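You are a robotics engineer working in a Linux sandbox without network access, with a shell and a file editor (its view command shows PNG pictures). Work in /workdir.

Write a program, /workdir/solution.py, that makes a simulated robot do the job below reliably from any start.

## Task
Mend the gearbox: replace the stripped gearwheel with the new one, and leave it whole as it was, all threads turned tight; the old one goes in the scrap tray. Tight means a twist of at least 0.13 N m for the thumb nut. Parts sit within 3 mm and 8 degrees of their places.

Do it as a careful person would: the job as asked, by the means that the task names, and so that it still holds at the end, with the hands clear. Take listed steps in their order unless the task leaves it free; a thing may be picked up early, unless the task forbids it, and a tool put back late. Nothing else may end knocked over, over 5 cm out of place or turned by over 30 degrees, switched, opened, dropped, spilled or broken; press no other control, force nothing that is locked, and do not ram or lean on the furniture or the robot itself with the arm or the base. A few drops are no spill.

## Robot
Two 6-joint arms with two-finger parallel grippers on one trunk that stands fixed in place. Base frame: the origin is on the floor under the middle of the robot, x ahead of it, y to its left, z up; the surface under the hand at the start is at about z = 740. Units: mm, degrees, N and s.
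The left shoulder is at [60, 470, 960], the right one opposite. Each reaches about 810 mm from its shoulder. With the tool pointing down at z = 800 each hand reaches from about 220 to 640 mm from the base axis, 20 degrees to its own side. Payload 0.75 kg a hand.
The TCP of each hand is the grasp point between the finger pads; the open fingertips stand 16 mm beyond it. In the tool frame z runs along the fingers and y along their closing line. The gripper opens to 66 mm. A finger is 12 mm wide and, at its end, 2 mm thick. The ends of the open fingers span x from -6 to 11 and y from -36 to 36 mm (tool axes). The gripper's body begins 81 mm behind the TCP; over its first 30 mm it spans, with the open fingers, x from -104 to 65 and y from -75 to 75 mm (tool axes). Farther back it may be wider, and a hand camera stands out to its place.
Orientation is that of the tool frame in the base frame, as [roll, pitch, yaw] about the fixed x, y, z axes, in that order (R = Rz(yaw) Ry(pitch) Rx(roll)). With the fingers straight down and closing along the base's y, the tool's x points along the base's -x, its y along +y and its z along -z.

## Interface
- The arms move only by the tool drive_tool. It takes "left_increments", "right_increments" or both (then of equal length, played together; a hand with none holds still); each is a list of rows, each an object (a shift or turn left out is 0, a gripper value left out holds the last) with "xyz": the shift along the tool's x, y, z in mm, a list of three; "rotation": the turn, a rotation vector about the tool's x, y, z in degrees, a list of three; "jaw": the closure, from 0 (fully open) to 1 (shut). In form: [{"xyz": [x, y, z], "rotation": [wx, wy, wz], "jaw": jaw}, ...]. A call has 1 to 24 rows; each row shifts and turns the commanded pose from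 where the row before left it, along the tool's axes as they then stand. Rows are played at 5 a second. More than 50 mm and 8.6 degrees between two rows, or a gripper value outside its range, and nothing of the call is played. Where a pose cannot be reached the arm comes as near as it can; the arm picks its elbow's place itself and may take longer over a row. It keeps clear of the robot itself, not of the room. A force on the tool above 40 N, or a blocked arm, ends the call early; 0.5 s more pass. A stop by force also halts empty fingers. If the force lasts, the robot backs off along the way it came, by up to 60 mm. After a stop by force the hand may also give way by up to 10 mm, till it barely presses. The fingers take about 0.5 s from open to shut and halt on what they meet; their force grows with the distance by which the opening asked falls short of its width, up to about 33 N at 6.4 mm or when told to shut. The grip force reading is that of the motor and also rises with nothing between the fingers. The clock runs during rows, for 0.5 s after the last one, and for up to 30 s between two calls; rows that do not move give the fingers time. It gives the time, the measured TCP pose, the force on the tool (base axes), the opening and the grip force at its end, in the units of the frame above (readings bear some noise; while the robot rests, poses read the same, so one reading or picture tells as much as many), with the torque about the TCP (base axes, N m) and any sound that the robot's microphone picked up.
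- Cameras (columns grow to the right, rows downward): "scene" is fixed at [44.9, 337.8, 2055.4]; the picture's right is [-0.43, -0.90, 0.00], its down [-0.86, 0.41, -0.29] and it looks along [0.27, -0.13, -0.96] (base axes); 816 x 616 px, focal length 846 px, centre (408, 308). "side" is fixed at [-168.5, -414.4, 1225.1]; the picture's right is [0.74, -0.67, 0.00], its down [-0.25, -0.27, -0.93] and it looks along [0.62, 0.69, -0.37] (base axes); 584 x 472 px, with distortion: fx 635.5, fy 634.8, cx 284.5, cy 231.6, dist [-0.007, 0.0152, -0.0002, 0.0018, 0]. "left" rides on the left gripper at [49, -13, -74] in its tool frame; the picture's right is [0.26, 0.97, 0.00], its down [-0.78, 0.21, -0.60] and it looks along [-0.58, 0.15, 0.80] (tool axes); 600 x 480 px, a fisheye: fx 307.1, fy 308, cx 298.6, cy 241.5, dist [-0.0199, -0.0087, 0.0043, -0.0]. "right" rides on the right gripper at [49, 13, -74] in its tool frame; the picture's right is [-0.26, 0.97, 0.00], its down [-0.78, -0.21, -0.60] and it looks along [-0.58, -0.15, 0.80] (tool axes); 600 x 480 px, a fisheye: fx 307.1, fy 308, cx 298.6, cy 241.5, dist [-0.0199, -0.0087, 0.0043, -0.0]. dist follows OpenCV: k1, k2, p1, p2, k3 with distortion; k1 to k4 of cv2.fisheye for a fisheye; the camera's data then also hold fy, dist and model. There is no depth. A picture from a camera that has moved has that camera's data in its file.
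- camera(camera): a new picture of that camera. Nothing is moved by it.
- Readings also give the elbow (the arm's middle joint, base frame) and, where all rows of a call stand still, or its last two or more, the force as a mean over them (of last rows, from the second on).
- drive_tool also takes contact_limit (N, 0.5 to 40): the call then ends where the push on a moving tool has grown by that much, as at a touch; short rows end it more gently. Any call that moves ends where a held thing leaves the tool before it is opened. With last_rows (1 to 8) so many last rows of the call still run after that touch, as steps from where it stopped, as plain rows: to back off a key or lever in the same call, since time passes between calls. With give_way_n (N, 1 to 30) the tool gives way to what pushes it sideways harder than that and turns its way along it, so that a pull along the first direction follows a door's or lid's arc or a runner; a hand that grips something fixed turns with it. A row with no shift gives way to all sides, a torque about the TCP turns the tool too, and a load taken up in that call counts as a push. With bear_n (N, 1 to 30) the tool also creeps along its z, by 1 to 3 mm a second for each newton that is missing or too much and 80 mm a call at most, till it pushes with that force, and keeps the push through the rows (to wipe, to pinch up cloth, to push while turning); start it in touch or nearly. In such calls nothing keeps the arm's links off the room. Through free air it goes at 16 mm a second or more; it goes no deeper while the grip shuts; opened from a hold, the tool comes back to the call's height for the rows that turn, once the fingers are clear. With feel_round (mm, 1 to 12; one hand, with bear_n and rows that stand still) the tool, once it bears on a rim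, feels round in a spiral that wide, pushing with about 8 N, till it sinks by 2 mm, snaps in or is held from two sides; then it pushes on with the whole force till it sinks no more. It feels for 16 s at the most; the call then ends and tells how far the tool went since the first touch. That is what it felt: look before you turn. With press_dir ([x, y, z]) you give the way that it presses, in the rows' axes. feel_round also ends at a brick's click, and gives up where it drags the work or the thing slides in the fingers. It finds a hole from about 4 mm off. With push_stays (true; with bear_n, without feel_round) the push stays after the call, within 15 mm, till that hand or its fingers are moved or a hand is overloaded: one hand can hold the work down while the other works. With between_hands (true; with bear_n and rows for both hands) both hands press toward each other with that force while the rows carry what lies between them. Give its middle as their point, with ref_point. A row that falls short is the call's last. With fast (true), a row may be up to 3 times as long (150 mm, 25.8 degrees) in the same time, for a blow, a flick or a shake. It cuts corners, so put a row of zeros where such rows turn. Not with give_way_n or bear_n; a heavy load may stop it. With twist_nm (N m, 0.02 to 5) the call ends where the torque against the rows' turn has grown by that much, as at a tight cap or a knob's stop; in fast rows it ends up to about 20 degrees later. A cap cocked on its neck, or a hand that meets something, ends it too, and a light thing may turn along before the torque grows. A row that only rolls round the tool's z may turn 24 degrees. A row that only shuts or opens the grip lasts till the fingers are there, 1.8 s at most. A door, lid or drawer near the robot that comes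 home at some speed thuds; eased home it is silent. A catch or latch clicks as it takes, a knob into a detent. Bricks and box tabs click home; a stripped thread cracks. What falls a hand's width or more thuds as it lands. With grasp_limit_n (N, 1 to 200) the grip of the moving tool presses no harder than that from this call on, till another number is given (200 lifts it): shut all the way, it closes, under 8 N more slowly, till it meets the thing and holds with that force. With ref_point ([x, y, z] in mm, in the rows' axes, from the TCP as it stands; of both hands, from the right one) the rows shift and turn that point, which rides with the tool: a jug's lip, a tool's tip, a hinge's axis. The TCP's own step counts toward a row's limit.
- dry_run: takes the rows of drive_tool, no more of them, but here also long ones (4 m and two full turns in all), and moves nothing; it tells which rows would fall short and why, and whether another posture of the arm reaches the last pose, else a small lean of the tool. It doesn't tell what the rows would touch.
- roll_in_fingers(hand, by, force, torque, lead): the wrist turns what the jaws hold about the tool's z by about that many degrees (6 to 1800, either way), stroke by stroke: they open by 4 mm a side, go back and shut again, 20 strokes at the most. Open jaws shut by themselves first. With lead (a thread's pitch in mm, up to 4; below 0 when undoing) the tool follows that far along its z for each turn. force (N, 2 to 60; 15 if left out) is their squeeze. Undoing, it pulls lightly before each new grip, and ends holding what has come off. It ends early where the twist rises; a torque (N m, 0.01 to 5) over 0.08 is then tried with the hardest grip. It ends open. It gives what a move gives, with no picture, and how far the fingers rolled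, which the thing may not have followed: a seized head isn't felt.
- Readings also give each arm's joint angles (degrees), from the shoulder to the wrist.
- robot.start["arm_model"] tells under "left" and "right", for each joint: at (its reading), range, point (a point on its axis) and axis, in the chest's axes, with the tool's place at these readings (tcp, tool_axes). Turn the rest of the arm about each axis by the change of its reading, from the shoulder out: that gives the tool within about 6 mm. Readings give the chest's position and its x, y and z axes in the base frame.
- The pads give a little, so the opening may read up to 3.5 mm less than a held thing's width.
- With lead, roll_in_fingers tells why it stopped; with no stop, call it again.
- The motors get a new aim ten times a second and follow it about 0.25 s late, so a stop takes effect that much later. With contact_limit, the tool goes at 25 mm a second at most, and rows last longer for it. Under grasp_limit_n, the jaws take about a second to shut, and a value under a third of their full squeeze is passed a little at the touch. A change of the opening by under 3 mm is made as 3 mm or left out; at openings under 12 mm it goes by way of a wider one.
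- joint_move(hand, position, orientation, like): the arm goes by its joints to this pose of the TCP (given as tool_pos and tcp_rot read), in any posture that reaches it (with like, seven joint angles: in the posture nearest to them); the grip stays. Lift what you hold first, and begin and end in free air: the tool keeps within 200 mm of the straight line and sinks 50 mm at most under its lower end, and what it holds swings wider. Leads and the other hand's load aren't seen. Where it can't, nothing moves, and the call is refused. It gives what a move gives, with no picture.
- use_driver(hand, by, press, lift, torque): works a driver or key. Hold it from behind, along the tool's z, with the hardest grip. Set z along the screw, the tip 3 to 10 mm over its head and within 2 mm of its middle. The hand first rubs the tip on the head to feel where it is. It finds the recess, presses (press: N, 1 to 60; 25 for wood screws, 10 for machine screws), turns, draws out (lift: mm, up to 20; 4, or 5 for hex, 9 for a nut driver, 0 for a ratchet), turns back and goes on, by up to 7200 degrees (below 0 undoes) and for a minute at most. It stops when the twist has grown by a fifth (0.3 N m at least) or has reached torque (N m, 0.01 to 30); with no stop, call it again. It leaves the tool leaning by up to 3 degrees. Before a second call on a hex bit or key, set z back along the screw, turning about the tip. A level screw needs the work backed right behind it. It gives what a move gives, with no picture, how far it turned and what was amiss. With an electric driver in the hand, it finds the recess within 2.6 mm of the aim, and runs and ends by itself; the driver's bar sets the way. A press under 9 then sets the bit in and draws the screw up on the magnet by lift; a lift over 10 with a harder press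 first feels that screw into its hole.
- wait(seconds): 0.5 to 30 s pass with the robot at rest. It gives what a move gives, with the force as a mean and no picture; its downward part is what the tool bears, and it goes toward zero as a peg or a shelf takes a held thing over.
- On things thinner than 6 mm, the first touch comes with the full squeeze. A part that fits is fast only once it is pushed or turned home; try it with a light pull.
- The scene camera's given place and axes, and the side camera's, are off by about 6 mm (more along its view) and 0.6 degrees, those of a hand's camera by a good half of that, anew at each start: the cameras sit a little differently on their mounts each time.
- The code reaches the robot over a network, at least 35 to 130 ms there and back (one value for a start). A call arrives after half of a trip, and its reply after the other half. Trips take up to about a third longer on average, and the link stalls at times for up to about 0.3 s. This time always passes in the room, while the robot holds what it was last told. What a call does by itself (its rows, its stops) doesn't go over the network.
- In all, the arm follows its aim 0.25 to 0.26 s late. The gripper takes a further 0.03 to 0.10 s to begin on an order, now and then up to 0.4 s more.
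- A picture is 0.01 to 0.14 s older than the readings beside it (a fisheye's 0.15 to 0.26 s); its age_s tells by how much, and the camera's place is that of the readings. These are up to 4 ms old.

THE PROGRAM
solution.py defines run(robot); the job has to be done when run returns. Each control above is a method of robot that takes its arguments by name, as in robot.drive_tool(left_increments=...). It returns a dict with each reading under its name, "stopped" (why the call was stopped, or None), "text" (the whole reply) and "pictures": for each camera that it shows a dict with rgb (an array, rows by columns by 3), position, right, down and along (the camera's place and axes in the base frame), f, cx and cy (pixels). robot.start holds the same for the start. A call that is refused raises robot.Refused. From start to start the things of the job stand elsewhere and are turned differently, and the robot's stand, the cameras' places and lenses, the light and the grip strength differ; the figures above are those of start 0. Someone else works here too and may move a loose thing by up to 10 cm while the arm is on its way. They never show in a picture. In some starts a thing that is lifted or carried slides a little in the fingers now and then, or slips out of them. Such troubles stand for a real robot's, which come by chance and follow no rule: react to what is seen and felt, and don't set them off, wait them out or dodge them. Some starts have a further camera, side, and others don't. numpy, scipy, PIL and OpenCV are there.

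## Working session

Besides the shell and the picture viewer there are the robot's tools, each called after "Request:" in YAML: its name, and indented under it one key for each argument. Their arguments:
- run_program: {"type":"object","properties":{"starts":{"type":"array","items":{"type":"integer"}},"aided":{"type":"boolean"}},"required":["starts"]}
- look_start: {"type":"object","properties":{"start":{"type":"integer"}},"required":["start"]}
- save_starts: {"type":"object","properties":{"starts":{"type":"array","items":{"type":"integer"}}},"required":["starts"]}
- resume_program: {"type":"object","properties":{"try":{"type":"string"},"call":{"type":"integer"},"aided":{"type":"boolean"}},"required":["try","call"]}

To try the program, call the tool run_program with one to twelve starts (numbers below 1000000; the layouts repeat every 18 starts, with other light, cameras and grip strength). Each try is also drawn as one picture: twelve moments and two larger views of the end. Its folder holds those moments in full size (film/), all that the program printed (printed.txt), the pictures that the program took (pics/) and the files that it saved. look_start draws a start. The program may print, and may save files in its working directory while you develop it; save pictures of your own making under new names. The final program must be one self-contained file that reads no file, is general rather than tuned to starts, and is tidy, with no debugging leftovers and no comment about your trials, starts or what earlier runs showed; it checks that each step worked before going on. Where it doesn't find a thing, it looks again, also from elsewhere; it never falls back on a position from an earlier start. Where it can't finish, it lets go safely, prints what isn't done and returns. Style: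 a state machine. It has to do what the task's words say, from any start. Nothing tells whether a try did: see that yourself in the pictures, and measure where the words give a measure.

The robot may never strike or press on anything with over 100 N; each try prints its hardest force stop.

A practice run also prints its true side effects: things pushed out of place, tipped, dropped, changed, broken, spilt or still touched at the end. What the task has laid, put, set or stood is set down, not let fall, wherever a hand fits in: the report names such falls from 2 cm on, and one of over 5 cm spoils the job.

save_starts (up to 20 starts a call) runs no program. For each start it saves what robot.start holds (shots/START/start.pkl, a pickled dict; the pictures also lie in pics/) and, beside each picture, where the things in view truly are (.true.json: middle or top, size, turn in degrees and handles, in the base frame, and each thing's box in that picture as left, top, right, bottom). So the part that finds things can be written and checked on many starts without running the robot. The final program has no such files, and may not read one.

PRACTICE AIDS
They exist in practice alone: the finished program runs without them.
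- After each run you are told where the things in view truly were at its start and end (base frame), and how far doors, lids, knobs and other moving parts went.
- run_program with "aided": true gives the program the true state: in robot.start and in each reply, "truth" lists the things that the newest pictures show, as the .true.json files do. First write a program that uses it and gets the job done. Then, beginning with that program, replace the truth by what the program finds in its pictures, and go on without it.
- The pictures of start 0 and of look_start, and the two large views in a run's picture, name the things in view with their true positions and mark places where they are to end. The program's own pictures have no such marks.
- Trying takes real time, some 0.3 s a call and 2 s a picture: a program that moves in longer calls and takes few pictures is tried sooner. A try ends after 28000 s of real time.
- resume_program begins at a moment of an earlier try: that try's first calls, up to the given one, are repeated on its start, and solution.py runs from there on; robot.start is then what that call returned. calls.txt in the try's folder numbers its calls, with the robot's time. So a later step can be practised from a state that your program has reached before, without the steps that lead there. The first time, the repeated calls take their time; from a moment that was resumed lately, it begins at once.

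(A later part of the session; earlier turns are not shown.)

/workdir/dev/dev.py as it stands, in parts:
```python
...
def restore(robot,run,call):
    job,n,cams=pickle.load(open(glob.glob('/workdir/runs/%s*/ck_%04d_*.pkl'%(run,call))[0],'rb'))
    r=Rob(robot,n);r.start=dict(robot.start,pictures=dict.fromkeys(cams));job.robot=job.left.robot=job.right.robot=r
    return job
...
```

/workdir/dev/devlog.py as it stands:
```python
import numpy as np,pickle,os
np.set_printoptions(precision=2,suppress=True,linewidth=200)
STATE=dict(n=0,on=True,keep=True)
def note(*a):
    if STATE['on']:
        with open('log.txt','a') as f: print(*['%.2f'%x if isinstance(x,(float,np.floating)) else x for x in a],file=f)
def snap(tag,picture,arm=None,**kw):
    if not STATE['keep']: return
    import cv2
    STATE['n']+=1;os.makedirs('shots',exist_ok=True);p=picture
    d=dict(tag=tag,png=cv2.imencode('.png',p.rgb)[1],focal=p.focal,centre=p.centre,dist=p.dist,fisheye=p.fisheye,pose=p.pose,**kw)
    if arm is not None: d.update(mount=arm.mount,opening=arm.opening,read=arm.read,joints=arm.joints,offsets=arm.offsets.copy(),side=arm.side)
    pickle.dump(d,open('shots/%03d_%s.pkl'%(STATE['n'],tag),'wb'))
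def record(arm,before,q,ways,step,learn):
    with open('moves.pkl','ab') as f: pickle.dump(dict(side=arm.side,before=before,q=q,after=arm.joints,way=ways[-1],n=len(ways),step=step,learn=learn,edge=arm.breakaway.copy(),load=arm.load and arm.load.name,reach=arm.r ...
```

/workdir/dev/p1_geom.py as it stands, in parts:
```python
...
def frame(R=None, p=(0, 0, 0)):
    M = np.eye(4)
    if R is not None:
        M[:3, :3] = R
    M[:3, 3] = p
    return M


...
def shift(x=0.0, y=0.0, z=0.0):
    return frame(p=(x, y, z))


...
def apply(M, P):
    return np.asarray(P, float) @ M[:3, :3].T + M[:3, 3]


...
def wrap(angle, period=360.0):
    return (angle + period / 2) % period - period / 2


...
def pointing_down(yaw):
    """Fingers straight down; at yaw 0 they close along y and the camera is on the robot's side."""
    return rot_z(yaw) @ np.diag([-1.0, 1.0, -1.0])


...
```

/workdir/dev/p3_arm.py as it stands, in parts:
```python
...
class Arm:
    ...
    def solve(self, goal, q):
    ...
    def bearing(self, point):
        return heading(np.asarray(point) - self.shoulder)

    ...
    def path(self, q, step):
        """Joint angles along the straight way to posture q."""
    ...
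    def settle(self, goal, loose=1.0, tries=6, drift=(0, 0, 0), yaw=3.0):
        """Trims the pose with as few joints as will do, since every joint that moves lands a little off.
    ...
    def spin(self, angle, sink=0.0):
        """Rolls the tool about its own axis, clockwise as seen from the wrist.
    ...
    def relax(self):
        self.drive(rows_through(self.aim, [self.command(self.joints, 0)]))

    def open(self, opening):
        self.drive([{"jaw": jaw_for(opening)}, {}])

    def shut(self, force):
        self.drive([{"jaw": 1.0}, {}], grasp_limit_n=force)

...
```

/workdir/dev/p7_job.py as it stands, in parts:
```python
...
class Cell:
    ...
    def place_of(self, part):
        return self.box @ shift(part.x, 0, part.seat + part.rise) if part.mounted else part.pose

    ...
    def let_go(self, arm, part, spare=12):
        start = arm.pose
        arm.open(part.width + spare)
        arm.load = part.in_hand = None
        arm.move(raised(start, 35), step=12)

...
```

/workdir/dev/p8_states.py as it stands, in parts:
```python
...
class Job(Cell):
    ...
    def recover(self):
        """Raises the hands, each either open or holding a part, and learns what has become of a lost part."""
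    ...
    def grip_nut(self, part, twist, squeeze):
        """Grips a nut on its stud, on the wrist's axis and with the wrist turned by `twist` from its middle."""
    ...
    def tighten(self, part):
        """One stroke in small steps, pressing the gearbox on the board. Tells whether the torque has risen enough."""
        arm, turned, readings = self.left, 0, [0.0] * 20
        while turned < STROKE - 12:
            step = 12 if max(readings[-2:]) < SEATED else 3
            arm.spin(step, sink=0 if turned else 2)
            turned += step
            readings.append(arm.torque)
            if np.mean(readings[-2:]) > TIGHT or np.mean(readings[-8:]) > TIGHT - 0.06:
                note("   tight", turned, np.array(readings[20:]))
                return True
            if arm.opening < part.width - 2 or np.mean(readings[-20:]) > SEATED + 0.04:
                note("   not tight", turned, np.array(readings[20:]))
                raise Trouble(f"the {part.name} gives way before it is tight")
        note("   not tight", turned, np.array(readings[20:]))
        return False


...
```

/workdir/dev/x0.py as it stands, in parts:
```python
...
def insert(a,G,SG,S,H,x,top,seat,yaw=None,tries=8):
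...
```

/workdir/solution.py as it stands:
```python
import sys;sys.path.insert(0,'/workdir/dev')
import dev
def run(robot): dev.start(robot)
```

Request:
run_program:
  starts: [0,1,3,6,10,14]
  aided: true

```text
start 0: the program ran to its end; ended at 880 s after 541 calls; force stops 0; side effects: none; picture: runs/028_start0/film.png
truly, at the start (base frame, mm): gearbox bed middle [357.0, 122.0, 799.0], turned -65.0 degrees; idler gear middle [350.0, 137.0, 809.0], turned -65.0 degrees; gearwheel middle [414.0, 327.0, 757.0], turned 135.0 degrees; bearing bar middle [357.0, 122.0, 831.0], turned -65.0 degrees; thumb nut middle [330.0, 178.0, 843.0], turned -65.0 degrees; thumb nut middle [383.0, 66.0, 843.0], turned -65.0 degrees; stripped gearwheel middle [364.0, 106.0, 817.0], turned -65.0 degrees; scrap top [445.0, -42.0, 753.0], turned 149.0 degrees; scrap tray middle [445.0, -42.0, 760.0], turned 149.0 degrees; gearbox work board middle [388.0, 107.0, 744.0], turned -81.0 degrees; blue club t-shirt middle [514.0, -415.0, 775.0], its own corners (two of the hem, then the upper outer ends) [[539.0, -474.0, 741.0], [491.0, -424.0, 741.0], [525.0, -309.0, 741.0], [553.0, -390.0, 741.0]], the middle of its top edge [536.0, -399.0, 817.0], 17% lying open
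truly, at the end (base frame, mm): gearbox bed middle [356.0, 126.0, 799.0], turned -64.0 degrees; idler gear middle [349.0, 141.0, 809.0], turned -65.0 degrees; gearwheel middle [364.0, 110.0, 817.0], turned 167.0 degrees; bearing bar middle [356.0, 125.0, 831.0], turned -64.0 degrees; thumb nut middle [329.0, 181.0, 843.0], turned 157.0 degrees; thumb nut middle [383.0, 70.0, 843.0], turned -142.0 degrees; stripped gearwheel middle [436.0, -29.0, 761.0], turned -68.0 degrees; scrap top [446.0, -42.0, 753.0], turned 149.0 degrees; blue club t-shirt middle [514.0, -415.0, 775.0], its own corners (two of the hem, then the upper outer ends) [[539.0, -474.0, 741.0], [491.0, -424.0, 741.0], [525.0, -309.0, 741.0], [553.0, -390.0, 741.0]], the middle of its top edge [536.0, -399.0, 817.0], 17% lying open; gearbox work board middle [389.0, 106.0, 744.0], turned -81.0 degrees
While screwing the thumb nuts tight: the gearbox is not where it was.
The gearbox is mended, and the stripped gearwheel lies in the scrap tray.

start 1: the program ran to its end; ended at 1252 s after 836 calls; force stops 0; side effects: none; picture: runs/028_start1/film.png
truly, at the start (base frame, mm): gearbox bed middle [343.0, 23.0, 799.0], turned -62.0 degrees; idler gear middle [335.0, 38.0, 809.0], turned -62.0 degrees; gearwheel middle [495.0, 170.0, 753.0], turned -170.0 degrees; bearing bar middle [343.0, 23.0, 831.0], turned -62.0 degrees; thumb nut middle [314.0, 78.0, 843.0], turned -62.0 degrees; thumb nut middle [372.0, -32.0, 843.0], turned -62.0 degrees; stripped gearwheel middle [351.0, 8.0, 817.0], turned -62.0 degrees; scrap top [419.0, -137.0, 753.0], turned -113.0 degrees; scrap tray middle [419.0, -137.0, 760.0], turned -113.0 degrees; gearbox work board middle [389.0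, 4.0, 744.0], turned -78.0 degrees; gearbox leaflet middle [719.0, -9.0, 873.0], turned -91.0 degrees
truly, at the end (base frame, mm): gearbox bed middle [334.0, 57.0, 799.0], turned -64.0 degrees; idler gear middle [326.0, 72.0, 809.0], turned -64.0 degrees; gearwheel middle [341.0, 42.0, 817.0], turned -52.0 degrees; bearing bar middle [365.0, 350.0, 745.0], turned 2.0 degrees; thumb nut middle [428.0, 453.0, 747.0], turned -111.0 degrees; thumb nut middle [352.0, 475.0, 747.0], turned -91.0 degrees; stripped gearwheel middle [422.0, -137.0, 761.0], turned -126.0 degrees; scrap top [422.0, -139.0, 753.0], turned -113.0 degrees; blue club t-shirt middle [514.0, -465.0, 775.0], its own corners (two of the hem, then the upper outer ends) [[538.0, -525.0, 741.0], [491.0, -474.0, 741.0], [525.0, -359.0, 741.0], [553.0, -440.0, 741.0]], the middle of its top edge [536.0, -449.0, 817.0], 17% lying open; scrap tray middle [422.0, -139.0, 760.0], turned -113.0 degrees
While taking the thumb nuts off: the gearbox is not where it was.
!! 217 stopped in row 5 (left hand): the held thing left the tool; the commanded pose is now the measured one ['heard: thud']
While taking the bearing bar off: the left arm was stopped: stopped in row 5 (left hand): the held thing left the tool; the commanded pose is now the measured one.
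While fitting the bearing bar: the bearing bar sits askew in the fingers.
While fitting the bearing bar: the bearing bar does not find its place.
While fitting the bearing bar: the bearing bar does not find its place.
While fitting the bearing bar: the bearing bar does not find its place.
While fitting the bearing bar: the bearing bar sits askew in the fingers.
!! 718 stopped in row 7 (left hand): the held thing left the tool; the commanded pose is now the measured one []
While fitting the bearing bar: the left arm was stopped: stopped in row 7 (left hand): the held thing left the tool; the commanded pose is now the measured one.
While fitting the bearing bar: the bearing bar is not where it was.
While fitting the bearing bar: the bearing bar does not find its place.
Not done: fitting the bearing bar; screwing the thumb nuts tight; checking the mended gearbox; putting the gearbox back.

start 3: the program ran to its end; ended at 924 s after 579 calls; force stops 0; side effects: none; picture: runs/028_start3/film.png
truly, at the start (base frame, mm): gearbox bed middle [337.0, 58.0, 799.0], turned -82.0 degrees; idler gear middle [335.0, 75.0, 809.0], turned -82.0 degrees; gearwheel middle [460.0, 145.0, 757.0], turned 149.0 degrees; bearing bar middle [337.0, 58.0, 831.0], turned -82.0 degrees; thumb nut middle [329.0, 120.0, 843.0], turned -82.0 degrees; thumb nut middle [346.0, -3.0, 843.0], turned -82.0 degrees; stripped gearwheel middle [340.0, 42.0, 817.0], turned -82.0 degrees; scrap top [417.0, -159.0, 753.0], turned 156.0 degrees; scrap tray middle [417.0, -159.0, 760.0], turned 156.0 degrees; gearbox work board middle [391.0, -10.0, 744.0], turned -82.0 degrees; gearbox leaflet middle [702.0, 39.0, 873.0], turned -95.0 degrees
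truly, at the end (base frame, mm): gearbox bed middle [335.0, 62.0, 799.0], turned -83.0 degrees; idler gear middle [333.0, 79.0, 809.0], turned -83.0 degrees; gearwheel middle [337.0, 45.0, 817.0], turned 161.0 degrees; bearing bar middle [334.0, 62.0, 831.0], turned -83.0 degrees; thumb nut middle [327.0, 123.0, 843.0], turned -148.0 degrees; thumb nut middle [343.0, 0.0, 843.0], turned 163.0 degrees; stripped gearwheel middle [419.0, -159.0, 761.0], turned -120.0 degrees; scrap top [417.0, -159.0, 753.0], turned 156.0 degrees; blue club t-shirt middle [464.0, -465.0, 775.0], its own corners (two of the hem, then the upper outer ends) [[488.0, -525.0, 741.0], [441.0, -474.0, 741.0], [475.0, -359.0, 741.0], [503.0, -440.0, 741.0]], the middle of its top edge [486.0, -449.0, 817.0], 17% lying open; scrap tray middle [417.0, -159.0, 760.0], turned 156.0 degrees; tape measure middle [650.0, 554.0, 773.0], turned -115.0 degrees
While screwing the thumb nuts tight: the left thumb nut gives way before it is tight.
The gearbox is mended, and the stripped gearwheel lies in the scrap tray.

start 6: the program ran to its end; ended at 975 s after 621 calls; force stops 0; side effects: none; picture: runs/028_start6/film.png
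truly, at the start (base frame, mm): gearbox bed middle [466.0, 35.0, 799.0], turned -96.0 degrees; idler gear middle [467.0, 52.0, 809.0], turned -96.0 degrees; gearwheel middle [356.0, 112.0, 757.0], turned -20.0 degrees; bearing bar middle [466.0, 35.0, 831.0], turned -96.0 degrees; thumb nut middle [472.0, 97.0, 843.0], turned -96.0 degrees; thumb nut middle [459.0, -26.0, 843.0], turned -96.0 degrees; stripped gearwheel middle [464.0, 18.0, 817.0], turned -96.0 degrees; scrap top [442.0, -119.0, 753.0], turned -114.0 degrees; scrap tray middle [442.0, -119.0, 760.0], turned -114.0 degrees; gearbox work board middle [426.0, 32.0, 744.0], turned -98.0 degrees
truly, at the end (base frame, mm): gearbox bed middle [400.0, 112.0, 799.0], turned -161.0 degrees; idler gear middle [416.0, 117.0, 809.0], turned -162.0 degrees; gearwheel middle [384.0, 106.0, 817.0], turned -111.0 degrees; bearing bar middle [400.0, 112.0, 831.0], turned 19.0 degrees; thumb nut middle [456.0, 473.0, 747.0], turned -107.0 degrees; thumb nut middle [341.0, 92.0, 843.0], turned 9.0 degrees; stripped gearwheel middle [444.0, -121.0, 761.0], turned -127.0 degrees; scrap top [443.0, -118.0, 753.0], turned -114.0 degrees; blue club t-shirt middle [564.0, -465.0, 775.0], its own corners (two of the hem, then the upper outer ends) [[588.0, -525.0, 741.0], [541.0, -474.0, 741.0], [575.0, -359.0, 741.0], [603.0, -440.0, 741.0]], the middle of its top edge [586.0, -449.0, 817.0], 17% lying open
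While fitting the bearing bar: the bearing bar is not where it was.
!! 433 stopped in row 6 (left hand): the held thing left the tool; the commanded pose is now the measured one []
While screwing the thumb nuts tight: the left arm was stopped: stopped in row 6 (left hand): the held thing left the tool; the commanded pose is now the measured one.
While screwing the thumb nuts tight: the right thumb nut gives way before it is tight.
While screwing the thumb nuts tight: the right thumb nut gives way before it is tight.
While screwing the thumb nuts tight: the right thumb nut gives way before it is tight.
!! 537 stopped in row 2 (left hand): the held thing left the tool; the commanded pose is now the measured one []
While screwing the thumb nuts tight: the left arm was stopped: stopped in row 2 (left hand): the held thing left the tool; the commanded pose is now the measured one.
!! 564 stopped in row 2 (left hand): the held thing left the tool; the commanded pose is now the measured one []
While screwing the thumb nuts tight: the left arm was stopped: stopped in row 2 (left hand): the held thing left the tool; the commanded pose is now the measured one.
!! 592 stopped in row 2 (left hand): the held thing left the tool; the commanded pose is now the measured one []
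While screwing the thumb nuts tight: the left arm was stopped: stopped in row 2 (left hand): the held thing left the tool; the commanded pose is now the measured one.
While screwing the thumb nuts tight: the right thumb nut gives way before it is tight.
Not done: screwing the thumb nuts tight; checking the mended gearbox; putting the gearbox back.

start 10: the program ran to its end; ended at 1062 s after 648 calls; force stops 0; side effects: none; picture: runs/028_start10/film.png
truly, at the start (base frame, mm): gearbox bed middle [412.0, 80.0, 799.0], turned -68.0 degrees; idler gear middle [406.0, 96.0, 809.0], turned -68.0 degrees; gearwheel middle [543.0, 60.0, 757.0], turned -173.0 degrees; bearing bar middle [412.0, 80.0, 831.0], turned -68.0 degrees; thumb nut middle [389.0, 138.0, 843.0], turned -68.0 degrees; thumb nut middle [435.0, 23.0, 843.0], turned -68.0 degrees; stripped gearwheel middle [419.0, 65.0, 817.0], turned -68.0 degrees; scrap top [448.0, -94.0, 753.0], turned 33.0 degrees; scrap tray middle [448.0, -94.0, 760.0], turned 33.0 degrees; gearbox work board middle [431.0, 47.0, 744.0], turned -95.0 degrees; blue club t-shirt middle [514.0, -415.0, 775.0], its own corners (two of the hem, then the upper outer ends) [[538.0, -475.0, 741.0], [491.0, -424.0, 741.0], [525.0, -309.0, 741.0], [553.0, -390.0, 741.0]], the middle of its top edge [536.0, -399.0, 817.0], 17% lying open; gearbox leaflet middle [765.0, 44.0, 873.0], turned -86.0 degrees
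truly, at the end (base frame, mm): gearbox bed middle [407.0, 78.0, 799.0], turned -69.0 degrees; idler gear middle [401.0, 94.0, 809.0], turned -69.0 degrees; gearwheel middle [413.0, 62.0, 817.0], turned -163.0 degrees; bearing bar middle [407.0, 79.0, 831.0], turned -69.0 degrees; thumb nut middle [385.0, 136.0, 843.0], turned -163.0 degrees; thumb nut middle [429.0, 20.0, 843.0], turned -173.0 degrees; stripped gearwheel middle [454.0, -107.0, 761.0], turned -137.0 degrees; scrap top [449.0, -97.0, 753.0], turned 33.0 degrees; blue club t-shirt middle [514.0, -415.0, 775.0], its own corners (two of the hem, then the upper outer ends) [[538.0, -475.0, 741.0], [491.0, -424.0, 741.0], [525.0, -309.0, 741.0], [553.0, -390.0, 741.0]], the middle of its top edge [536.0, -399.0, 817.0], 17% lying open
While checking the mended gearbox: the right thumb nut is not down on the bar.
While checking the mended gearbox: the right thumb nut is not down on the bar.
While checking the mended gearbox: the right thumb nut is not down on the bar.
While checking the mended gearbox: the right thumb nut is not down on the bar.
The gearbox is mended, and the stripped gearwheel lies in the scrap tray.

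start 14: the program ran to its end; ended at 910 s after 563 calls; force stops 0; side effects: none; picture: runs/028_start14/film.png
truly, at the start (base frame, mm): gearbox bed middle [368.0, 118.0, 799.0], turned -82.0 degrees; idler gear middle [366.0, 135.0, 809.0], turned -82.0 degrees; gearwheel middle [478.0, 288.0, 757.0], turned 34.0 degrees; bearing bar middle [368.0, 118.0, 831.0], turned -82.0 degrees; thumb nut middle [360.0, 180.0, 843.0], turned -82.0 degrees; thumb nut middle [376.0, 57.0, 843.0], turned -82.0 degrees; stripped gearwheel middle [370.0, 102.0, 817.0], turned -82.0 degrees; scrap top [500.0, -20.0, 753.0], turned -113.0 degrees; gearbox work board middle [416.0, 57.0, 744.0], turned -88.0 degrees; scrap tray middle [500.0, -20.0, 760.0], turned -113.0 degrees
truly, at the end (base frame, mm): gearbox bed middle [364.0, 120.0, 799.0], turned -83.0 degrees; idler gear middle [361.0, 137.0, 809.0], turned -83.0 degrees; gearwheel middle [366.0, 103.0, 817.0], turned 134.0 degrees; bearing bar middle [363.0, 121.0, 831.0], turned -83.0 degrees; thumb nut middle [356.0, 182.0, 843.0], turned -174.0 degrees; thumb nut middle [371.0, 59.0, 843.0], turned 173.0 degrees; stripped gearwheel middle [493.0, -9.0, 761.0], turned -87.0 degrees; scrap top [499.0, -21.0, 753.0], turned -113.0 degrees; blue club t-shirt middle [564.0, -465.0, 775.0], its own corners (two of the hem, then the upper outer ends) [[589.0, -524.0, 741.0], [541.0, -474.0, 741.0], [575.0, -359.0, 741.0], [603.0, -440.0, 741.0]], the middle of its top edge [586.0, -449.0, 817.0], 17% lying open
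!! 164 stopped in row 7 (left hand): the held thing left the tool; the commanded pose is now the measured one ['heard: thud']
While taking the bearing bar off: the left arm was stopped: stopped in row 7 (left hand): the held thing left the tool; the commanded pose is now the measured one.
!! 485 stopped in row 2 (left hand): the held thing left the tool; the commanded pose is now the measured one []
While screwing the thumb nuts tight: the left arm was stopped: stopped in row 2 (left hand): the held thing left the tool; the commanded pose is now the measured one.
!! 521 stopped in row 2 (left hand): the held thing left the tool; the commanded pose is now the measured one []
While screwing the thumb nuts tight: the left arm was stopped: stopped in row 2 (left hand): the held thing left the tool; the commanded pose is now the measured one.
The gearbox is mended, and the stripped gearwheel lies in the scrap tray.
```

```bash
cd /workdir; for s in 0 3 10 14 6; do echo "--- $s"; grep -A3 "tight [0-9]" runs/028_start$s/log.txt | tr -d '\n' | sed 's/   tight/\ntight/g; s/   not tight/\nNOT/g' | sed 's/\].*//; s/  */ /g; s/0\././g' | cut -c1-260; echo; done; grep -h LIFTED runs/028_start*/log.txt | cut -c1-120
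```

```text
--- 0

NOT 324 [ .06 .02 .02 .03 .05 .03 .02 .01 .05 .04 .02 .05 .1 .03 .06 .09 .06 .01 .03 .01 .04 .01 -.02 .05 -. .05 -.01
tight 273 [ .01 .02 .02 -.02 .01 .04 .02 .06 .03 .02 .03 .07 .02 -. .01 .01 . .02 .04 .16 .12 .17 .15 .16 .25 .17 .28 .24 .25 .24 .29
tight 297 [ .05 .04 -.02 . -.03 .11 .01 .08 .06 .02 -.03 .08 .06 .08 .04 .08 .02 .07 .09 .05 .09 .14 .17 .16 .17 .19 .22 .18 .2 .21 .22 .23 .33

--- 3

tight 249 [.07 .05 .03 .07 .03 .03 .02 .02 .04 .01 .03 .04 .09 .05 .02 .07 .11 .23 .24 .28 .24 .21 .18 .1 .14 .15 .23 .31 .34
NOT 324 [ .05 .01 .01 -.03 .07 .02 .02 .07 .01 .03 .05 .04 .06 -. .1 -. .05 .01 -.04 .02 -.01 .01 .03 .04 .08 .08 .05
NOT 258 [-.01 .08 . .04 . .08 .04 .03 .08 -.02 .06 .06 -.02 .01 .03 .07 .06 .15 .23 .21 .21 .27 .25 .13 .24 .08 .17 .2 .2 .24 .21 .32
tight 39 [.21 .26 .14 .16 .12 .2 .25 .23 .33 .24

--- 10

tight 228 [ .04 .06 .09 .06 .07 .09 . .07 -.01 .03 .03 -.01 .08 .04 .05 .11 .14 .14 .14 .22 .25 .28 .25 .22 .25
tight 222 [ .1 .06 .06 .03 .01 -.01 .05 .05 -.05 .03 .05 -.01 .05 .01 .02 .08 .16 .15 .14 .22 .21 .29 .3 
tight 15 [.28 .28
tight 21 [.22 .23 .28 .36
tight 21 [.2 .18 .26 .33
tight 27 [.23 .17 .26 .23 .28 .34

--- 14

tight 237 [ .03 .01 .03 .07 .01 .03 .02 . .03 .03 .02 -. .01 .02 .03 .06 .13 .07 .15 .13 .19 .18 .21 .22 .25 .28 .27 .31
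tight 18 [.22 .3 .28

--- 6

NOT 318 [ .05 .03 .05 .02 .04 .02 .06 .01 .05 .04 .04 .06 .06 .03 .05 .04 .03 .06 .01 -.04 .08 .16 .17 .17 .17 .07 .09 .16 .25 .25 .23 .2 .15 .16 .21 .21 .24
NOT 39 [ .2 .25 .26 .23 .09 .13 .17 .17 -.02 .06
NOT 57 [ .16 .26 .23 .24 .26 .19 .1 .16 .17 .17 -.02 .04 -.13
NOT 45 [ .06 .28 .23 .11 .15 .09 .17 -.09 -.01
NOT 42 [.14 .23 .22 .19 .21 .07 .11 .01

   LIFTED left thumb nut 0.70 0.82 [-0.    0.72 -0.32  0.17 -0.15 -0.2 ]
   LIFTED right thumb nut -1.11 0.75 [-0.34 -0.25 -0.5  -0.18  0.53  0.36]
   LIFTED bearing bar -2.50 0.90 [ 3.04  1.31  0.6   0.42 -3.68 -0.02]
   LIFTED stripped gearwheel -1.45 0.83 [ 0.44 -0.4   0.13 -0.06 -0.05  0.02]
   LIFTED left thumb nut -1.24 0.83 [ 0.96  0.34 -0.15  0.16 -0.34 -0.07]
   LIFTED right thumb nut -0.75 0.81 [-0.63  1.19  0.67  0.09  0.23  0.13]
   LIFTED bearing bar -1.08 0.89 [ 3.32  0.04  0.37 -0.34 -3.76  0.05]
   LIFTED stripped gearwheel -0.39 0.83 [ 0.15 -0.25  3.1  -0.17  0.    0.08]
   LIFTED left thumb nut 0.93 0.84 [ 0.24  0.04 -0.16  0.02 -0.21 -0.22]
   LIFTED right thumb nut -0.49 0.84 [-1.05  1.41  0.08  0.27 -0.04 -1.28]
   LIFTED bearing bar -1.58 0.89 [ 1.2  -0.38  0.24  0.12 -1.78 -0.18]
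   LIFTED stripped gearwheel -3.17 0.75 [-0.19 -1.61  0.31 -0.12  0.1  -0.04]
   LIFTED left thumb nut -0.09 0.84 [ 0.07 -0.27  0.3  -0.02 -0.22  0.01]
   LIFTED right thumb nut -1.53 0.79 [-3.35 -0.76 -1.87  0.08 -1.19  3.67]
   LIFTED bearing bar -2.41 0.88 [ 2.19  0.48  0.11  0.79 -1.85  0.03]
   LIFTED stripped gearwheel -0.49 0.80 [-0.05  0.23 -0.16  0.1   0.15 -0.12]
   LIFTED left thumb nut -1.09 0.80 [ 0.61  0.4   0.04  0.07 -0.28 -0.  ]
   LIFTED right thumb nut -1.88 0.84 [ 0.66  0.2  -0.94 -0.01 -0.56 -0.36]
   LIFTED bearing bar -2.47 0.86 [ 2.4   0.45  0.54  0.28 -2.71  0.04]
   LIFTED stripped gearwheel -1.14 0.83 [ 0.17  0.64 -0.74  0.06  0.03 -0.07]
   LIFTED left thumb nut 0.10 0.85 [0.3  0.21 0.57 0.1  0.28 0.02]
   LIFTED right thumb nut -0.10 0.79 [-0.51 -0.32  0.49 -0.03  0.41  0.26]
   LIFTED bearing bar -0.80 0.89 [-0.26 -0.24  0.54 -0.24  0.47  0.13]
   LIFTED stripped gearwheel -2.39 0.79 [ 0.27  0.63 -0.19 -0.08  0.15 -0.05]
```

```bash
cd /workdir; awk '/== FIT_NUTS/,0' runs/028_start6/log.txt | grep -v "holes\|score\|held\|closer" | sed "s/thumb nut/n/g; s/'//g" | cut -c1-200 | head -90
```

```text
== FIT_NUTS call 315 clock 542.10
   spot right n 0.84 [   1.03   -0.32    1.95    0.46   -0.36 -125.26]
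   grasp cost 0.00
   grasp right n 4.34 0 [ 0.86 -0.53  1.29 -0.47  0.47  0.02]
      fix [ 0.35 -0.38 -0.19] box [ 2.69 -3.95 -0.14] tool [ 63.62  -3.26 152.57]
      fix [-0.24  0.   -0.15] box [0.58 0.13 0.07] tool [ 62.78  -1.56 124.28]
PROBE 0 True 4.14 -4.27
   seated 0.51
      fix [1.33 0.01 0.4 ] box [-2.36  0.45  0.16] tool [ 64.01  -0.1  148.78]
   height right n 5.81 0.92
   find box 0.86
      fix [-1.44  0.48  0.1 ] box [-1.    3.08  0.24] tool [  0.64   1.46 190.22]
      fix [-0.36 -0.01 -0.2 ] box [ 2.15 -0.61 -0.13] tool [ 61.93  -1.16 136.98]
      fix [0.13 0.02 0.18] box [-0.92  0.23  0.11] tool [ 62.1    0.81 113.31]
   height right n 5.97 0.79
      fix [1.67 0.11 0.01] box [-1.46  0.93  0.17] tool [ 62.81   1.99 114.68]
   height right n 4.96 0.77
      fix [-1.24 -0.   -0.1 ] box [ 0.17 -0.71 -0.75] tool [ 62.4   -0.04 109.05]
   height right n 4.02 0.77
      fix [-0.22 -0.06  0.01] box [-0.45  0.04  0.02] tool [ 61.64   0.78 109.01]
   height right n 3.09 0.83
      fix [-0.48 -0.06  0.02] box [-0.07 -0.19 -0.5 ] tool [ 62.05   1.55 110.33]
   height right n 2.14 0.81
      fix [0.24 0.08 0.07] box [-0.62  0.64 -0.36] tool [ 61.98   0.38 110.47]
   height right n 1.14 0.71
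      fix [ 0.16 -0.03 -0.06] box [-0.24 -0.24 -0.32] tool [ 62.76   0.52 109.53]
   height right n 0.07 0.77
   not tight 318 [ 0.05  0.03  0.05  0.02  0.04  0.02  0.06  0.01  0.05  0.04  0.04  0.06  0.06  0.03  0.05  0.04  0.03  0.06  0.01 -0.04  0.08  0.16  0.17  0.17  0.17  0.07  0.09  0.16  0.25  0.25  0
  0.16  0.21  0.21  0.24]
== RECOVER call 434 clock 721.70
  TRUE [(gearbox bed, [398.0, 86.0, 799.0], -141.0, 0), (gearwheel, [385.0, 76.0, 817.0], -92.0, 0), (bearing bar, [398.0, 87.0, 831.0], 39.0, 0), (n, [456.0, 473.0, 747.0], -107.0, 0), (n, [350.0, 47
== FIT_NUTS call 439 clock 725.40
   find box 0.43
   find box 0.86
      fix [ 1.46 -0.26 -0.08] box [ -9.94   9.84 -12.03] tool [ -2.46  14.89 190.29]
      fix [-1.5   0.26 -0.04] box [ 0.93 -0.46 -0.07] tool [ 61.25   0.05 129.51]
      fix [ 0.33 -0.32  0.1 ] box [-0.92 -0.57  0.01] tool [ 61.46   0.8  107.63]
   height right n -0.31 0.82
   not tight 39 [ 0.2   0.25  0.26  0.23  0.09  0.13  0.17  0.17 -0.02  0.06]
TROUBLE the right n gives way before it is tight
== RECOVER call 459 clock 754.90
  TRUE [(gearbox bed, [398.0, 90.0, 800.0], -143.0, 1), (gearwheel, [384.0, 80.0, 818.0], -95.0, 1), (bearing bar, [398.0, 90.0, 832.0], 37.0, 1), (n, [456.0, 473.0, 747.0], -107.0, 0), (n, [349.0, 53
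== FIT_NUTS call 465 clock 761.20
   find box 0.87
      fix [ 0.15  0.09 -0.03] box [-1.38  3.6  -2.54] tool [  0.19   3.67 189.89]
      fix [-0.14  0.22 -0.05] box [ 1.4  -0.06 -0.16] tool [ 62.95  -2.42 131.63]
      fix [ 0.14 -0.24  0.05] box [-0.64 -0.89  0.02] tool [ 61.44   0.52 105.67]
   height right n -0.26 0.78
   not tight 57 [ 0.16  0.26  0.23  0.24  0.26  0.19  0.1   0.16  0.17  0.17 -0.02  0.04 -0.13]
TROUBLE the right n gives way before it is tight
== RECOVER call 487 clock 791.40
  TRUE [(gearbox bed, [398.0, 92.0, 800.0], -145.0, 1), (gearwheel, [384.0, 82.0, 818.0], -97.0, 1), (bearing bar, [398.0, 93.0, 832.0], 35.0, 1), (n, [456.0, 473.0, 747.0], -107.0, 0), (n, [347.0, 57
== FIT_NUTS call 493 clock 798.00
   find box 0.86
      fix [-0.29  0.08 -0.03] box [-0.57  3.83 -1.9 ] tool [  1.02   2.65 190.3 ]
      fix [-0.04  0.16  0.03] box [ 0.99 -1.14 -0.22] tool [ 62.41  -0.37 131.65]
      fix [-0.07 -0.22  0.05] box [-0.61 -0.2   0.18] tool [ 61.1   -0.22 107.27]
   height right n -0.27 0.74
   not tight 45 [ 0.06  0.28  0.23  0.11  0.15  0.09  0.17 -0.09 -0.01]
TROUBLE the right n gives way before it is tight
== RECOVER call 511 clock 824.00
  TRUE [(gearbox bed, [398.0, 94.0, 800.0], -147.0, 1), (gearwheel, [384.0, 85.0, 818.0], -98.0, 1), (bearing bar, [398.0, 94.0, 832.0], 33.0, 1), (n, [456.0, 473.0, 747.0], -107.0, 0), (n, [346.0, 61
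== FIT_NUTS call 517 clock 830.40
   find box 0.87
      fix [ 0.11 -0.11 -0.1 ] box [-0.64  2.62 -1.79] tool [  0.08   2.88 189.89]
      fix [-0.21  0.27 -0.1 ] box [ 0.93 -0.12 -0.14] tool [ 61.59  -2.53 130.65]
      fix [ 0.15 -0.11  0.13] box [-0.12 -0.21  0.07] tool [ 62.37  -0.88 107.51]
   height right n -0.15 0.76
== RECOVER call 538 clock 860.80
  TRUE [(gearbox bed, [399.0, 100.0, 799.0], -151.0, 0), (gearwheel, [384.0, 92.0, 817.0], -102.0, 0), (bearing bar, [399.0, 100.0, 831.0], 29.0, 0), (n, [456.0, 473.0, 747.0], -107.0, 0), (n, [344.0,
== FIT_NUTS call 544 clock 867.10
   find box 0.86
      fix [ 0.18 -0.06 -0.04] box [ 1.06  6.44 -3.86] tool [  3.43   6.54 191.  ]
      fix [-0.25  0.17 -0.02] box [ 0.45 -0.1  -0.11] tool [ 62.24  -0.06 129.02]
      fix [ 0.48 -0.16  0.39] box [-1.76 -0.12  0.02] tool [ 61.59  -0.19 107.3 ]
   height right n 0.05 0.76
== RECOVER call 565 clock 896.30
  TRUE [(gearbox bed, [399.0, 105.0, 799.0], -155.0, 0), (gearwheel, [384.0, 98.0, 817.0], -106.0, 0), (bearing bar, [399.0, 105.0, 831.0], 25.0, 0), (n, [456.0, 473.0, 747.0], -107.0, 0), (n, [343.0,
== FIT_NUTS call 571 clock 902.60
   find box 0.87
      fix [-0.16 -0.08 -0.49] box [ 1.98  5.1  -4.14] tool [  0.64   4.64 191.47]
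      fix [-0.23  0.27  0.15] box [-0.39  0.05 -0.07] tool [ 60.89  -1.76 131.89]
      fix [ 0.28 -0.05  0.15] box [-0.72 -0.23  0.02] tool [ 61.59   0.79 107.07]
   height right n -0.11 0.80
== RECOVER call 593 clock 932.90
  TRUE [(gearbox bed, [400.0, 109.0, 799.0], -158.0, 0), (gearwheel, [384.0, 102.0, 817.0], -109.0, 0), (bearing bar, [400.0, 109.0, 831.0], 21.0, 0), (n, [456.0, 473.0, 747.0], -107.0, 0), (n, [342.0
== FIT_NUTS call 599 clock 939.20
   find box 0.87
      fix [-0.1  -0.12 -0.17] box [ 0.9   3.64 -3.13] tool [  1.43   3.86 191.31]
      fix [-0.37  0.3  -0.1 ] box [ 0.8   0.15 -0.1 ] tool [ 62.7   -1.49 132.09]
```

```bash
cd /workdir; ls runs/020_start0 | head; (cat runs/020_start0/log.txt 2>/dev/null || cat runs/020_start0/printed.txt) | cut -c1-220 | head -60; grep -n "tight\|torque\|moment" runs/020_start0/solution.py | head
```

```text
calls.txt
film
film.png
pics
printed.txt
shots
solution.py
  fix 0.85 chg [-1.63  3.13  0.48] box [ -3.16 -14.31   0.57] in box [ -5.84   5.52 197.47]
  fix 0.73 chg [0.83 0.25 0.28] box [1.48 0.48 0.28] in box [-63.16  -0.92 141.1 ]
  fix 0.75 chg [0.03 0.07 0.2 ] box [ 0.19 -0.54 -0.04] in box [-63.28  -1.38 107.93]
air j6 3.86 lag 0.14 [-0.18 -0.09  0.04] [-3.1  2.6 -1.7] 40.0 
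air j6 7.21 lag 0.79 [ 0.07 -0.02 -0.02] [-1.   1.3 -1.6] 40.0 
air j6 4.39 lag -0.38 [-0.04 -0.04  0.04] [-2.   2.  -1.2] 40.0 
air j6 0.16 lag -0.14 [ 0.07  0.   -0.05] [ 0.7 -1.3 -0.3] 40.0 
grip j6 0.22 lag -0.21 [ 0.02 -0.26  0.04] [-0.55  0.5  -0.35] 25.2 
undo j6 1.54 lag 0.47 [-0.03 -0.27  0.03] [-0.4  0.6 -0.8] 25.2 
undo j6 3.89 lag 0.12 [ 0.1  -0.08 -0.03] [ 0.  -0.4  0.9] 25.2 
undo j6 5.22 lag 0.79 [ 0.13 -0.2  -0.02] [ 0.9 -1.9 -0.2] 25.2 
undo j6 8.02 lag -0.02 [-0.08 -0.24  0.01] [-0.4 -0.5  0. ] 25.2 
undo j6 9.91 lag 0.09 [-0.24  0.01 -0.01] [-0.3  0.7 -0.1] 25.2 
undo j6 11.27 lag 0.73 [ 0.22 -0.11 -0.08] [ 1.2 -1.1  0.5] 25.2 
undo j6 13.79 lag 0.21 [-0.15 -0.19  0.01] [-1.6  3.2 -0.1] 25.2 
undo j6 15.92 lag 0.07 [ 0.09 -0.2  -0.02] [-0.3  0.4  1.3] 25.2 
undo j6 17.24 lag 0.75 [ 0.27 -0.17 -0.07] [ 1.2 -1.6  0. ] 25.2 
undo j6 19.77 lag 0.23 [ 0.03 -0.17 -0.01] [-1.9  2.8  0.2] 25.0 
undo j6 59.91 lag 0.05 [ 0.22  0.1  -0.03] [0.34 0.12 4.1 ] 25.0 
     [('gearbox bed', [357.0, 122.0, 799.0], -65.0, 0), ('thumb nut', [330.0, 178.0, 843.0], -7.0, 0), ('thumb nut', [383.0, 66.0, 843.0], -65.0, 0)]
do j6 30.53 lag -0.55 [0.1  0.09 0.06] [ 1.81 -1.92  0.43] 25.0 
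do j6 27.16 lag -0.17 [ 0.14  0.06 -0.01] [ 2.1 -3.1 -0.7] 25.0 
do j6 24.15 lag -0.16 [ 0.07  0.11 -0.03] [ 1.8 -1.8  0.3] 25.0 
do j6 21.23 lag -0.24 [ 0.42 -0.07  0.03] [ 2.4 -1.4  1.1] 25.0 
do j6 18.73 lag -0.74 [0.03 0.27 0.03] [ 0.9 -2.8  0.1] 25.0 
do j6 15.13 lag -0.14 [-0.06  0.08 -0.04] [ 1.9 -1.2  0.2] 25.0 
do j6 12.75 lag -0.75 [0.04 0.27 0.08] [ 0.8 -1.8  0.2] 25.0 
do j6 8.92 lag 0.09 [ 0.05 -0.39  0.03] [0.2 0.6 0.2] 25.0 
do j6 6.17 lag -0.17 [ 0.08 -0.31  0.07] [1.3 0.4 0.1] 25.0 
do j6 3.80 lag -0.79 [-0.06  0.2   0.07] [ 1.4 -1.5  0.4] 25.0 
do j6 0.49 lag -0.48 [-0.14 -0.27  0.01] [-1.   1.1 -1.4] 25.0 
do j6 -2.14 lag -0.84 [-0.11 -0.3   0.07] [-2.3  1.4 -0.3] 25.0 
do j6 -5.24 lag -0.74 [-0.01 -0.38  0.1 ] [-1.3  1.2 -0.3] 25.0 
do j6 -8.24 lag -0.74 [ 0.25 -0.03  0.05] [ 0.7 -1.4 -0.6] 25.0 
do j6 -10.61 lag -1.36 [ 0.08 -0.12  0.22] [-0.9 -0.7  0.8] 25.0 
do j6 -13.85 lag -1.12 [-0.02 -0.4   0.14] [-2.7  1.3  0.5] 25.0 
do j6 -16.81 lag -1.16 [ 0.21 -0.19  0.16] [-0.5 -0.1  0. ] 25.0 
do j6 -19.31 lag -1.66 [-0.08  0.    0.24] [-1.3  1.7 -0.1] 25.0 
do j6 -22.44 lag -1.53 [ 0.25 -0.1   0.22] [ 1.3 -1.5  0.7] 25.0 
do j6 -24.87 lag -2.09 [-0.07 -0.17  0.36] [-0.4 -0.8  0. ] 25.0 
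do j6 -27.55 lag -2.41 [-0.15 -0.01  0.34] [-0.3  0.2  0. ] 25.0 
do j6 -30.45 lag -2.51 [-0.05 -0.23  0.39] [-0.9 -1.4  0.5] 25.0 
do j6 -33.02 lag -2.94 [-0.07  0.03  0.37] [-0.7  0.   0. ] 25.0 
     [('gearbox bed', [357.0, 122.0, 799.0], -65.0, 0), ('thumb nut', [332.0, 179.0, 843.0], -100.0, 0), ('thumb nut', [383.0, 66.0, 843.0], -65.0, 0)]
  fix 0.84 chg [-1.31 -0.19 -0.27] box [-1.47  0.34 -0.77] in box [ -0.78   0.72 143.32]
bar j6 -16.10 lag -0.03 [0.   0.04 0.03] [-1.12  1.4  -0.39] 21.0 
     [('gearbox bed', [357.0, 122.0, 799.0], -65.0, 0), ('gearbox work board', [388.0, 107.0, 744.0], -81.0, 0)]
slid j6 -40.53 lag -0.80 [0.41 0.1  0.14] [-0.2  1.7 -0.1] 21.2 
[ 2.72  7.51 -1.88  0.86  0.23  1.29]
     [('gearbox bed', [390.0, 101.0, 799.0], -89.0, 0), ('gearbox work board', [390.0, 105.0, 744.0], -81.0, 0)]
up j6 -41.14 lag -0.18 [-0.31 -0.21  0.06] [-6.   7.1 -8.9] 21.0 
[-2.68  2.61 -1.78  0.75  0.4  -0.01]
     [('gearbox bed', [385.0, 96.0, 800.0], -90.0, 0)]
up j6 -41.35 lag 0.05 [-0.07  0.12  0.02] [ 0.7 -1.6 -9. ] 21.0 
[-1.98  1.71  0.32  0.65  0.5  -0.1 ]
     [('gearbox bed', [385.0, 95.0, 801.0], -90.0, 0)]
up j6 -41.36 lag 0.07 [-0.21 -0.22  0.  ] [ -1.6   3.  -10. ] 21.0 
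[-2.58  3.11  0.22  0.95  0.7  -0.11]
     [('gearbox bed', [384.0, 97.0, 801.0], -90.0, 1)]
up j6 -41.02 lag -0.25 [-0.23 -0.06  0.  ] [ -0.5   0.8 -11.5] 21.0 
11:    def rep(t):print(t,'j6 %.2f'%a.joints[5],'lag %.2f'%(a.solve(a.aim,a.joints)[5]-a.joints[5]),a.moment,a.force,a.opening,txt(a.reply)[-90:] if 'sound' in a.reply['text'] or a.reply['stopped'] else '')
```

```bash
cd /workdir/dev; python view.py 028_start6 | tr ' ' '\n' | grep -n fix | tail -22 | tr '\n' ' '; for s in 0 1 3 6 10 14; do grep "   held" ../runs/028_start$s/log.txt | head -1; done
```

```text
91:091_fix 92:092_fix 93:093_fix 94:094_fix 95:095_fix 96:096_fix 97:097_fix 98:098_fix 101:101_fix 102:102_fix 104:104_fix 105:105_fix 107:107_fix 108:108_fix 110:110_fix 111:111_fix 113:113_fix 114:114_fix 116:116_fix 117:117_fix 119:119_fix 120:120_fix    held 0.85 chg [ 0.13 -0.03 -0.27  0.05  0.51  0.  ] at [ 0.7  -0.06 20.14] 25.20
   held 0.65 chg [-1.35 -0.62 -2.67  1.8  -9.11 -0.09] at [-2.25 -0.92 15.54] 48.60
   held 0.84 chg [ 0.15 -0.24 -0.28 -0.58 -0.3   0.01] at [ 0.25  0.1  20.64] 25.80
   held 0.70 chg [ 0.03  1.2  -0.14  0.42 -0.08 -0.01] at [ 3.34  0.02 17.7 ] 48.20
   held 0.69 chg [-0.22  0.37 -0.55 -0.46  0.13  0.21] at [ 4.42 -0.01 19.  ] 48.90
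   held 0.75 chg [ 0.23 -0.06 -0.03  0.36  0.25 -0.  ] at [-0.71  0.07 21.26] 25.50
```

```bash
cd /workdir; cat > solution.py <<'E'
import sys;sys.path.insert(0,'/workdir/dev')
from dev import *
def st(job):
    T=job.robot.camera(camera='scene')['truth']
    b=[t for t in T if t['name']=='gearbox bed'];b=b[0] if b else None
    n=[t for t in T if t['name']=='thumb nut' and t['centre'][2]>830]
    if not b or not n: 
        T=job.robot.camera(camera='left')['truth'];b=[t for t in T if t['name']=='gearbox bed'][0];n=[t for t in T if t['name']=='thumb nut' and t['centre'][2]>830]
    return np.array([wrap(n[0]['yaw']-b['yaw']),b['yaw'],*n[0]['centre'][:2],b['tilt']])
def grip(job,part,twist,dx,dz):
    arm=job.left
    def grasp():
        top=apply(job.place_of(part),(0,0,part.pinch_height+PINCH[2]-dz))
        return frame(pointing_down(arm.bearing(top)+twist),top)@shift(-dx)
    job.grip_nut(part,twist,10);arm.open(42);job.fix(arm);arm.settle(grasp(),loose=.8);arm.shut(200)
    return apply(inv(arm.pose),job.place_of(part)[:3,3])
def run(robot):
    job=restore(robot,'028_start6',439)
    part=job.nuts[1];arm=job.left;part.rise=0
    for dx,dz,sink,step in ((0,0,0,3),(0,0,2,3),(2.5,0,0,3),(2.5,1.5,0,3),(2.5,1.5,1,3),(2.5,1.5,0,6),(0,1.5,0,6),(4,1.5,0,6)):
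        try:
            grip(job,part,0,2.5,1);s0=st(job);arm.spin(-45);s1=st(job);arm.relax()
            at=grip(job,part,30,dx,dz);s2=st(job)
            note('TRIAL',dx,dz,sink,step,'at',at,'grip',arm.reply['left_grip_force'],arm.opening,'undo',s0,s1,s2)
            out=[]
            for k in range(int(75/step)):
                arm.spin(step,sink=sink*(k==0));lag=arm.joints[5]-arm.solve(arm.aim,arm.joints)[5]
                out.append('%.1f/%.2f'%(lag,arm.torque))
                if (k+1)*step%12==0 or lag>2.5 or arm.opening<24:
                    note('   T',(k+1)*step,' '.join(out),st(job)-s2*(0,1,1,1,0),arm.opening);out=[]
                if lag>2.5 or arm.opening<24:break
            arm.relax();job.let_go(arm,part,16)
        except Trouble as t: note('TROUBLE',t);job.recover()
E
```

```text
(no output)
```

Request:
resume_program:
  try: "028_start6"
  call: 439
  aided: true

```text
start 6: the program ran to its end; ended at 1198 s after 481 calls; force stops 0; side effects: none; picture: runs/029_start6/film.png
truly, at the start (base frame, mm): gearbox bed middle [466.0, 35.0, 799.0], turned -96.0 degrees; idler gear middle [467.0, 52.0, 809.0], turned -96.0 degrees; gearwheel middle [356.0, 112.0, 757.0], turned -20.0 degrees; bearing bar middle [466.0, 35.0, 831.0], turned -96.0 degrees; thumb nut middle [472.0, 97.0, 843.0], turned -96.0 degrees; thumb nut middle [459.0, -26.0, 843.0], turned -96.0 degrees; stripped gearwheel middle [464.0, 18.0, 817.0], turned -96.0 degrees; scrap top [442.0, -119.0, 753.0], turned -114.0 degrees; scrap tray middle [442.0, -119.0, 760.0], turned -114.0 degrees; gearbox work board middle [426.0, 32.0, 744.0], turned -98.0 degrees
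truly, at the end (base frame, mm): gearbox bed middle [395.0, 99.0, 799.0], turned -154.0 degrees; idler gear middle [411.0, 106.0, 809.0], turned -154.0 degrees; gearwheel middle [380.0, 92.0, 817.0], turned -105.0 degrees; bearing bar middle [396.0, 99.0, 831.0], turned 26.0 degrees; thumb nut middle [456.0, 473.0, 747.0], turned -107.0 degrees; thumb nut middle [340.0, 71.0, 843.0], turned 22.0 degrees; stripped gearwheel middle [444.0, -121.0, 761.0], turned -127.0 degrees; scrap top [444.0, -119.0, 753.0], turned -114.0 degrees; gearbox work board middle [428.0, 32.0, 744.0], turned -99.0 degrees; scrap tray middle [444.0, -119.0, 760.0], turned -114.0 degrees; blue club t-shirt middle [564.0, -465.0, 775.0], its own corners (two of the hem, then the upper outer ends) [[588.0, -525.0, 741.0], [541.0, -474.0, 741.0], [575.0, -359.0, 741.0], [603.0, -440.0, 741.0]], the middle of its top edge [586.0, -449.0, 817.0], 17% lying open; gearbox leaflet middle [781.0, 115.0, 873.0], turned -99.0 degrees
```

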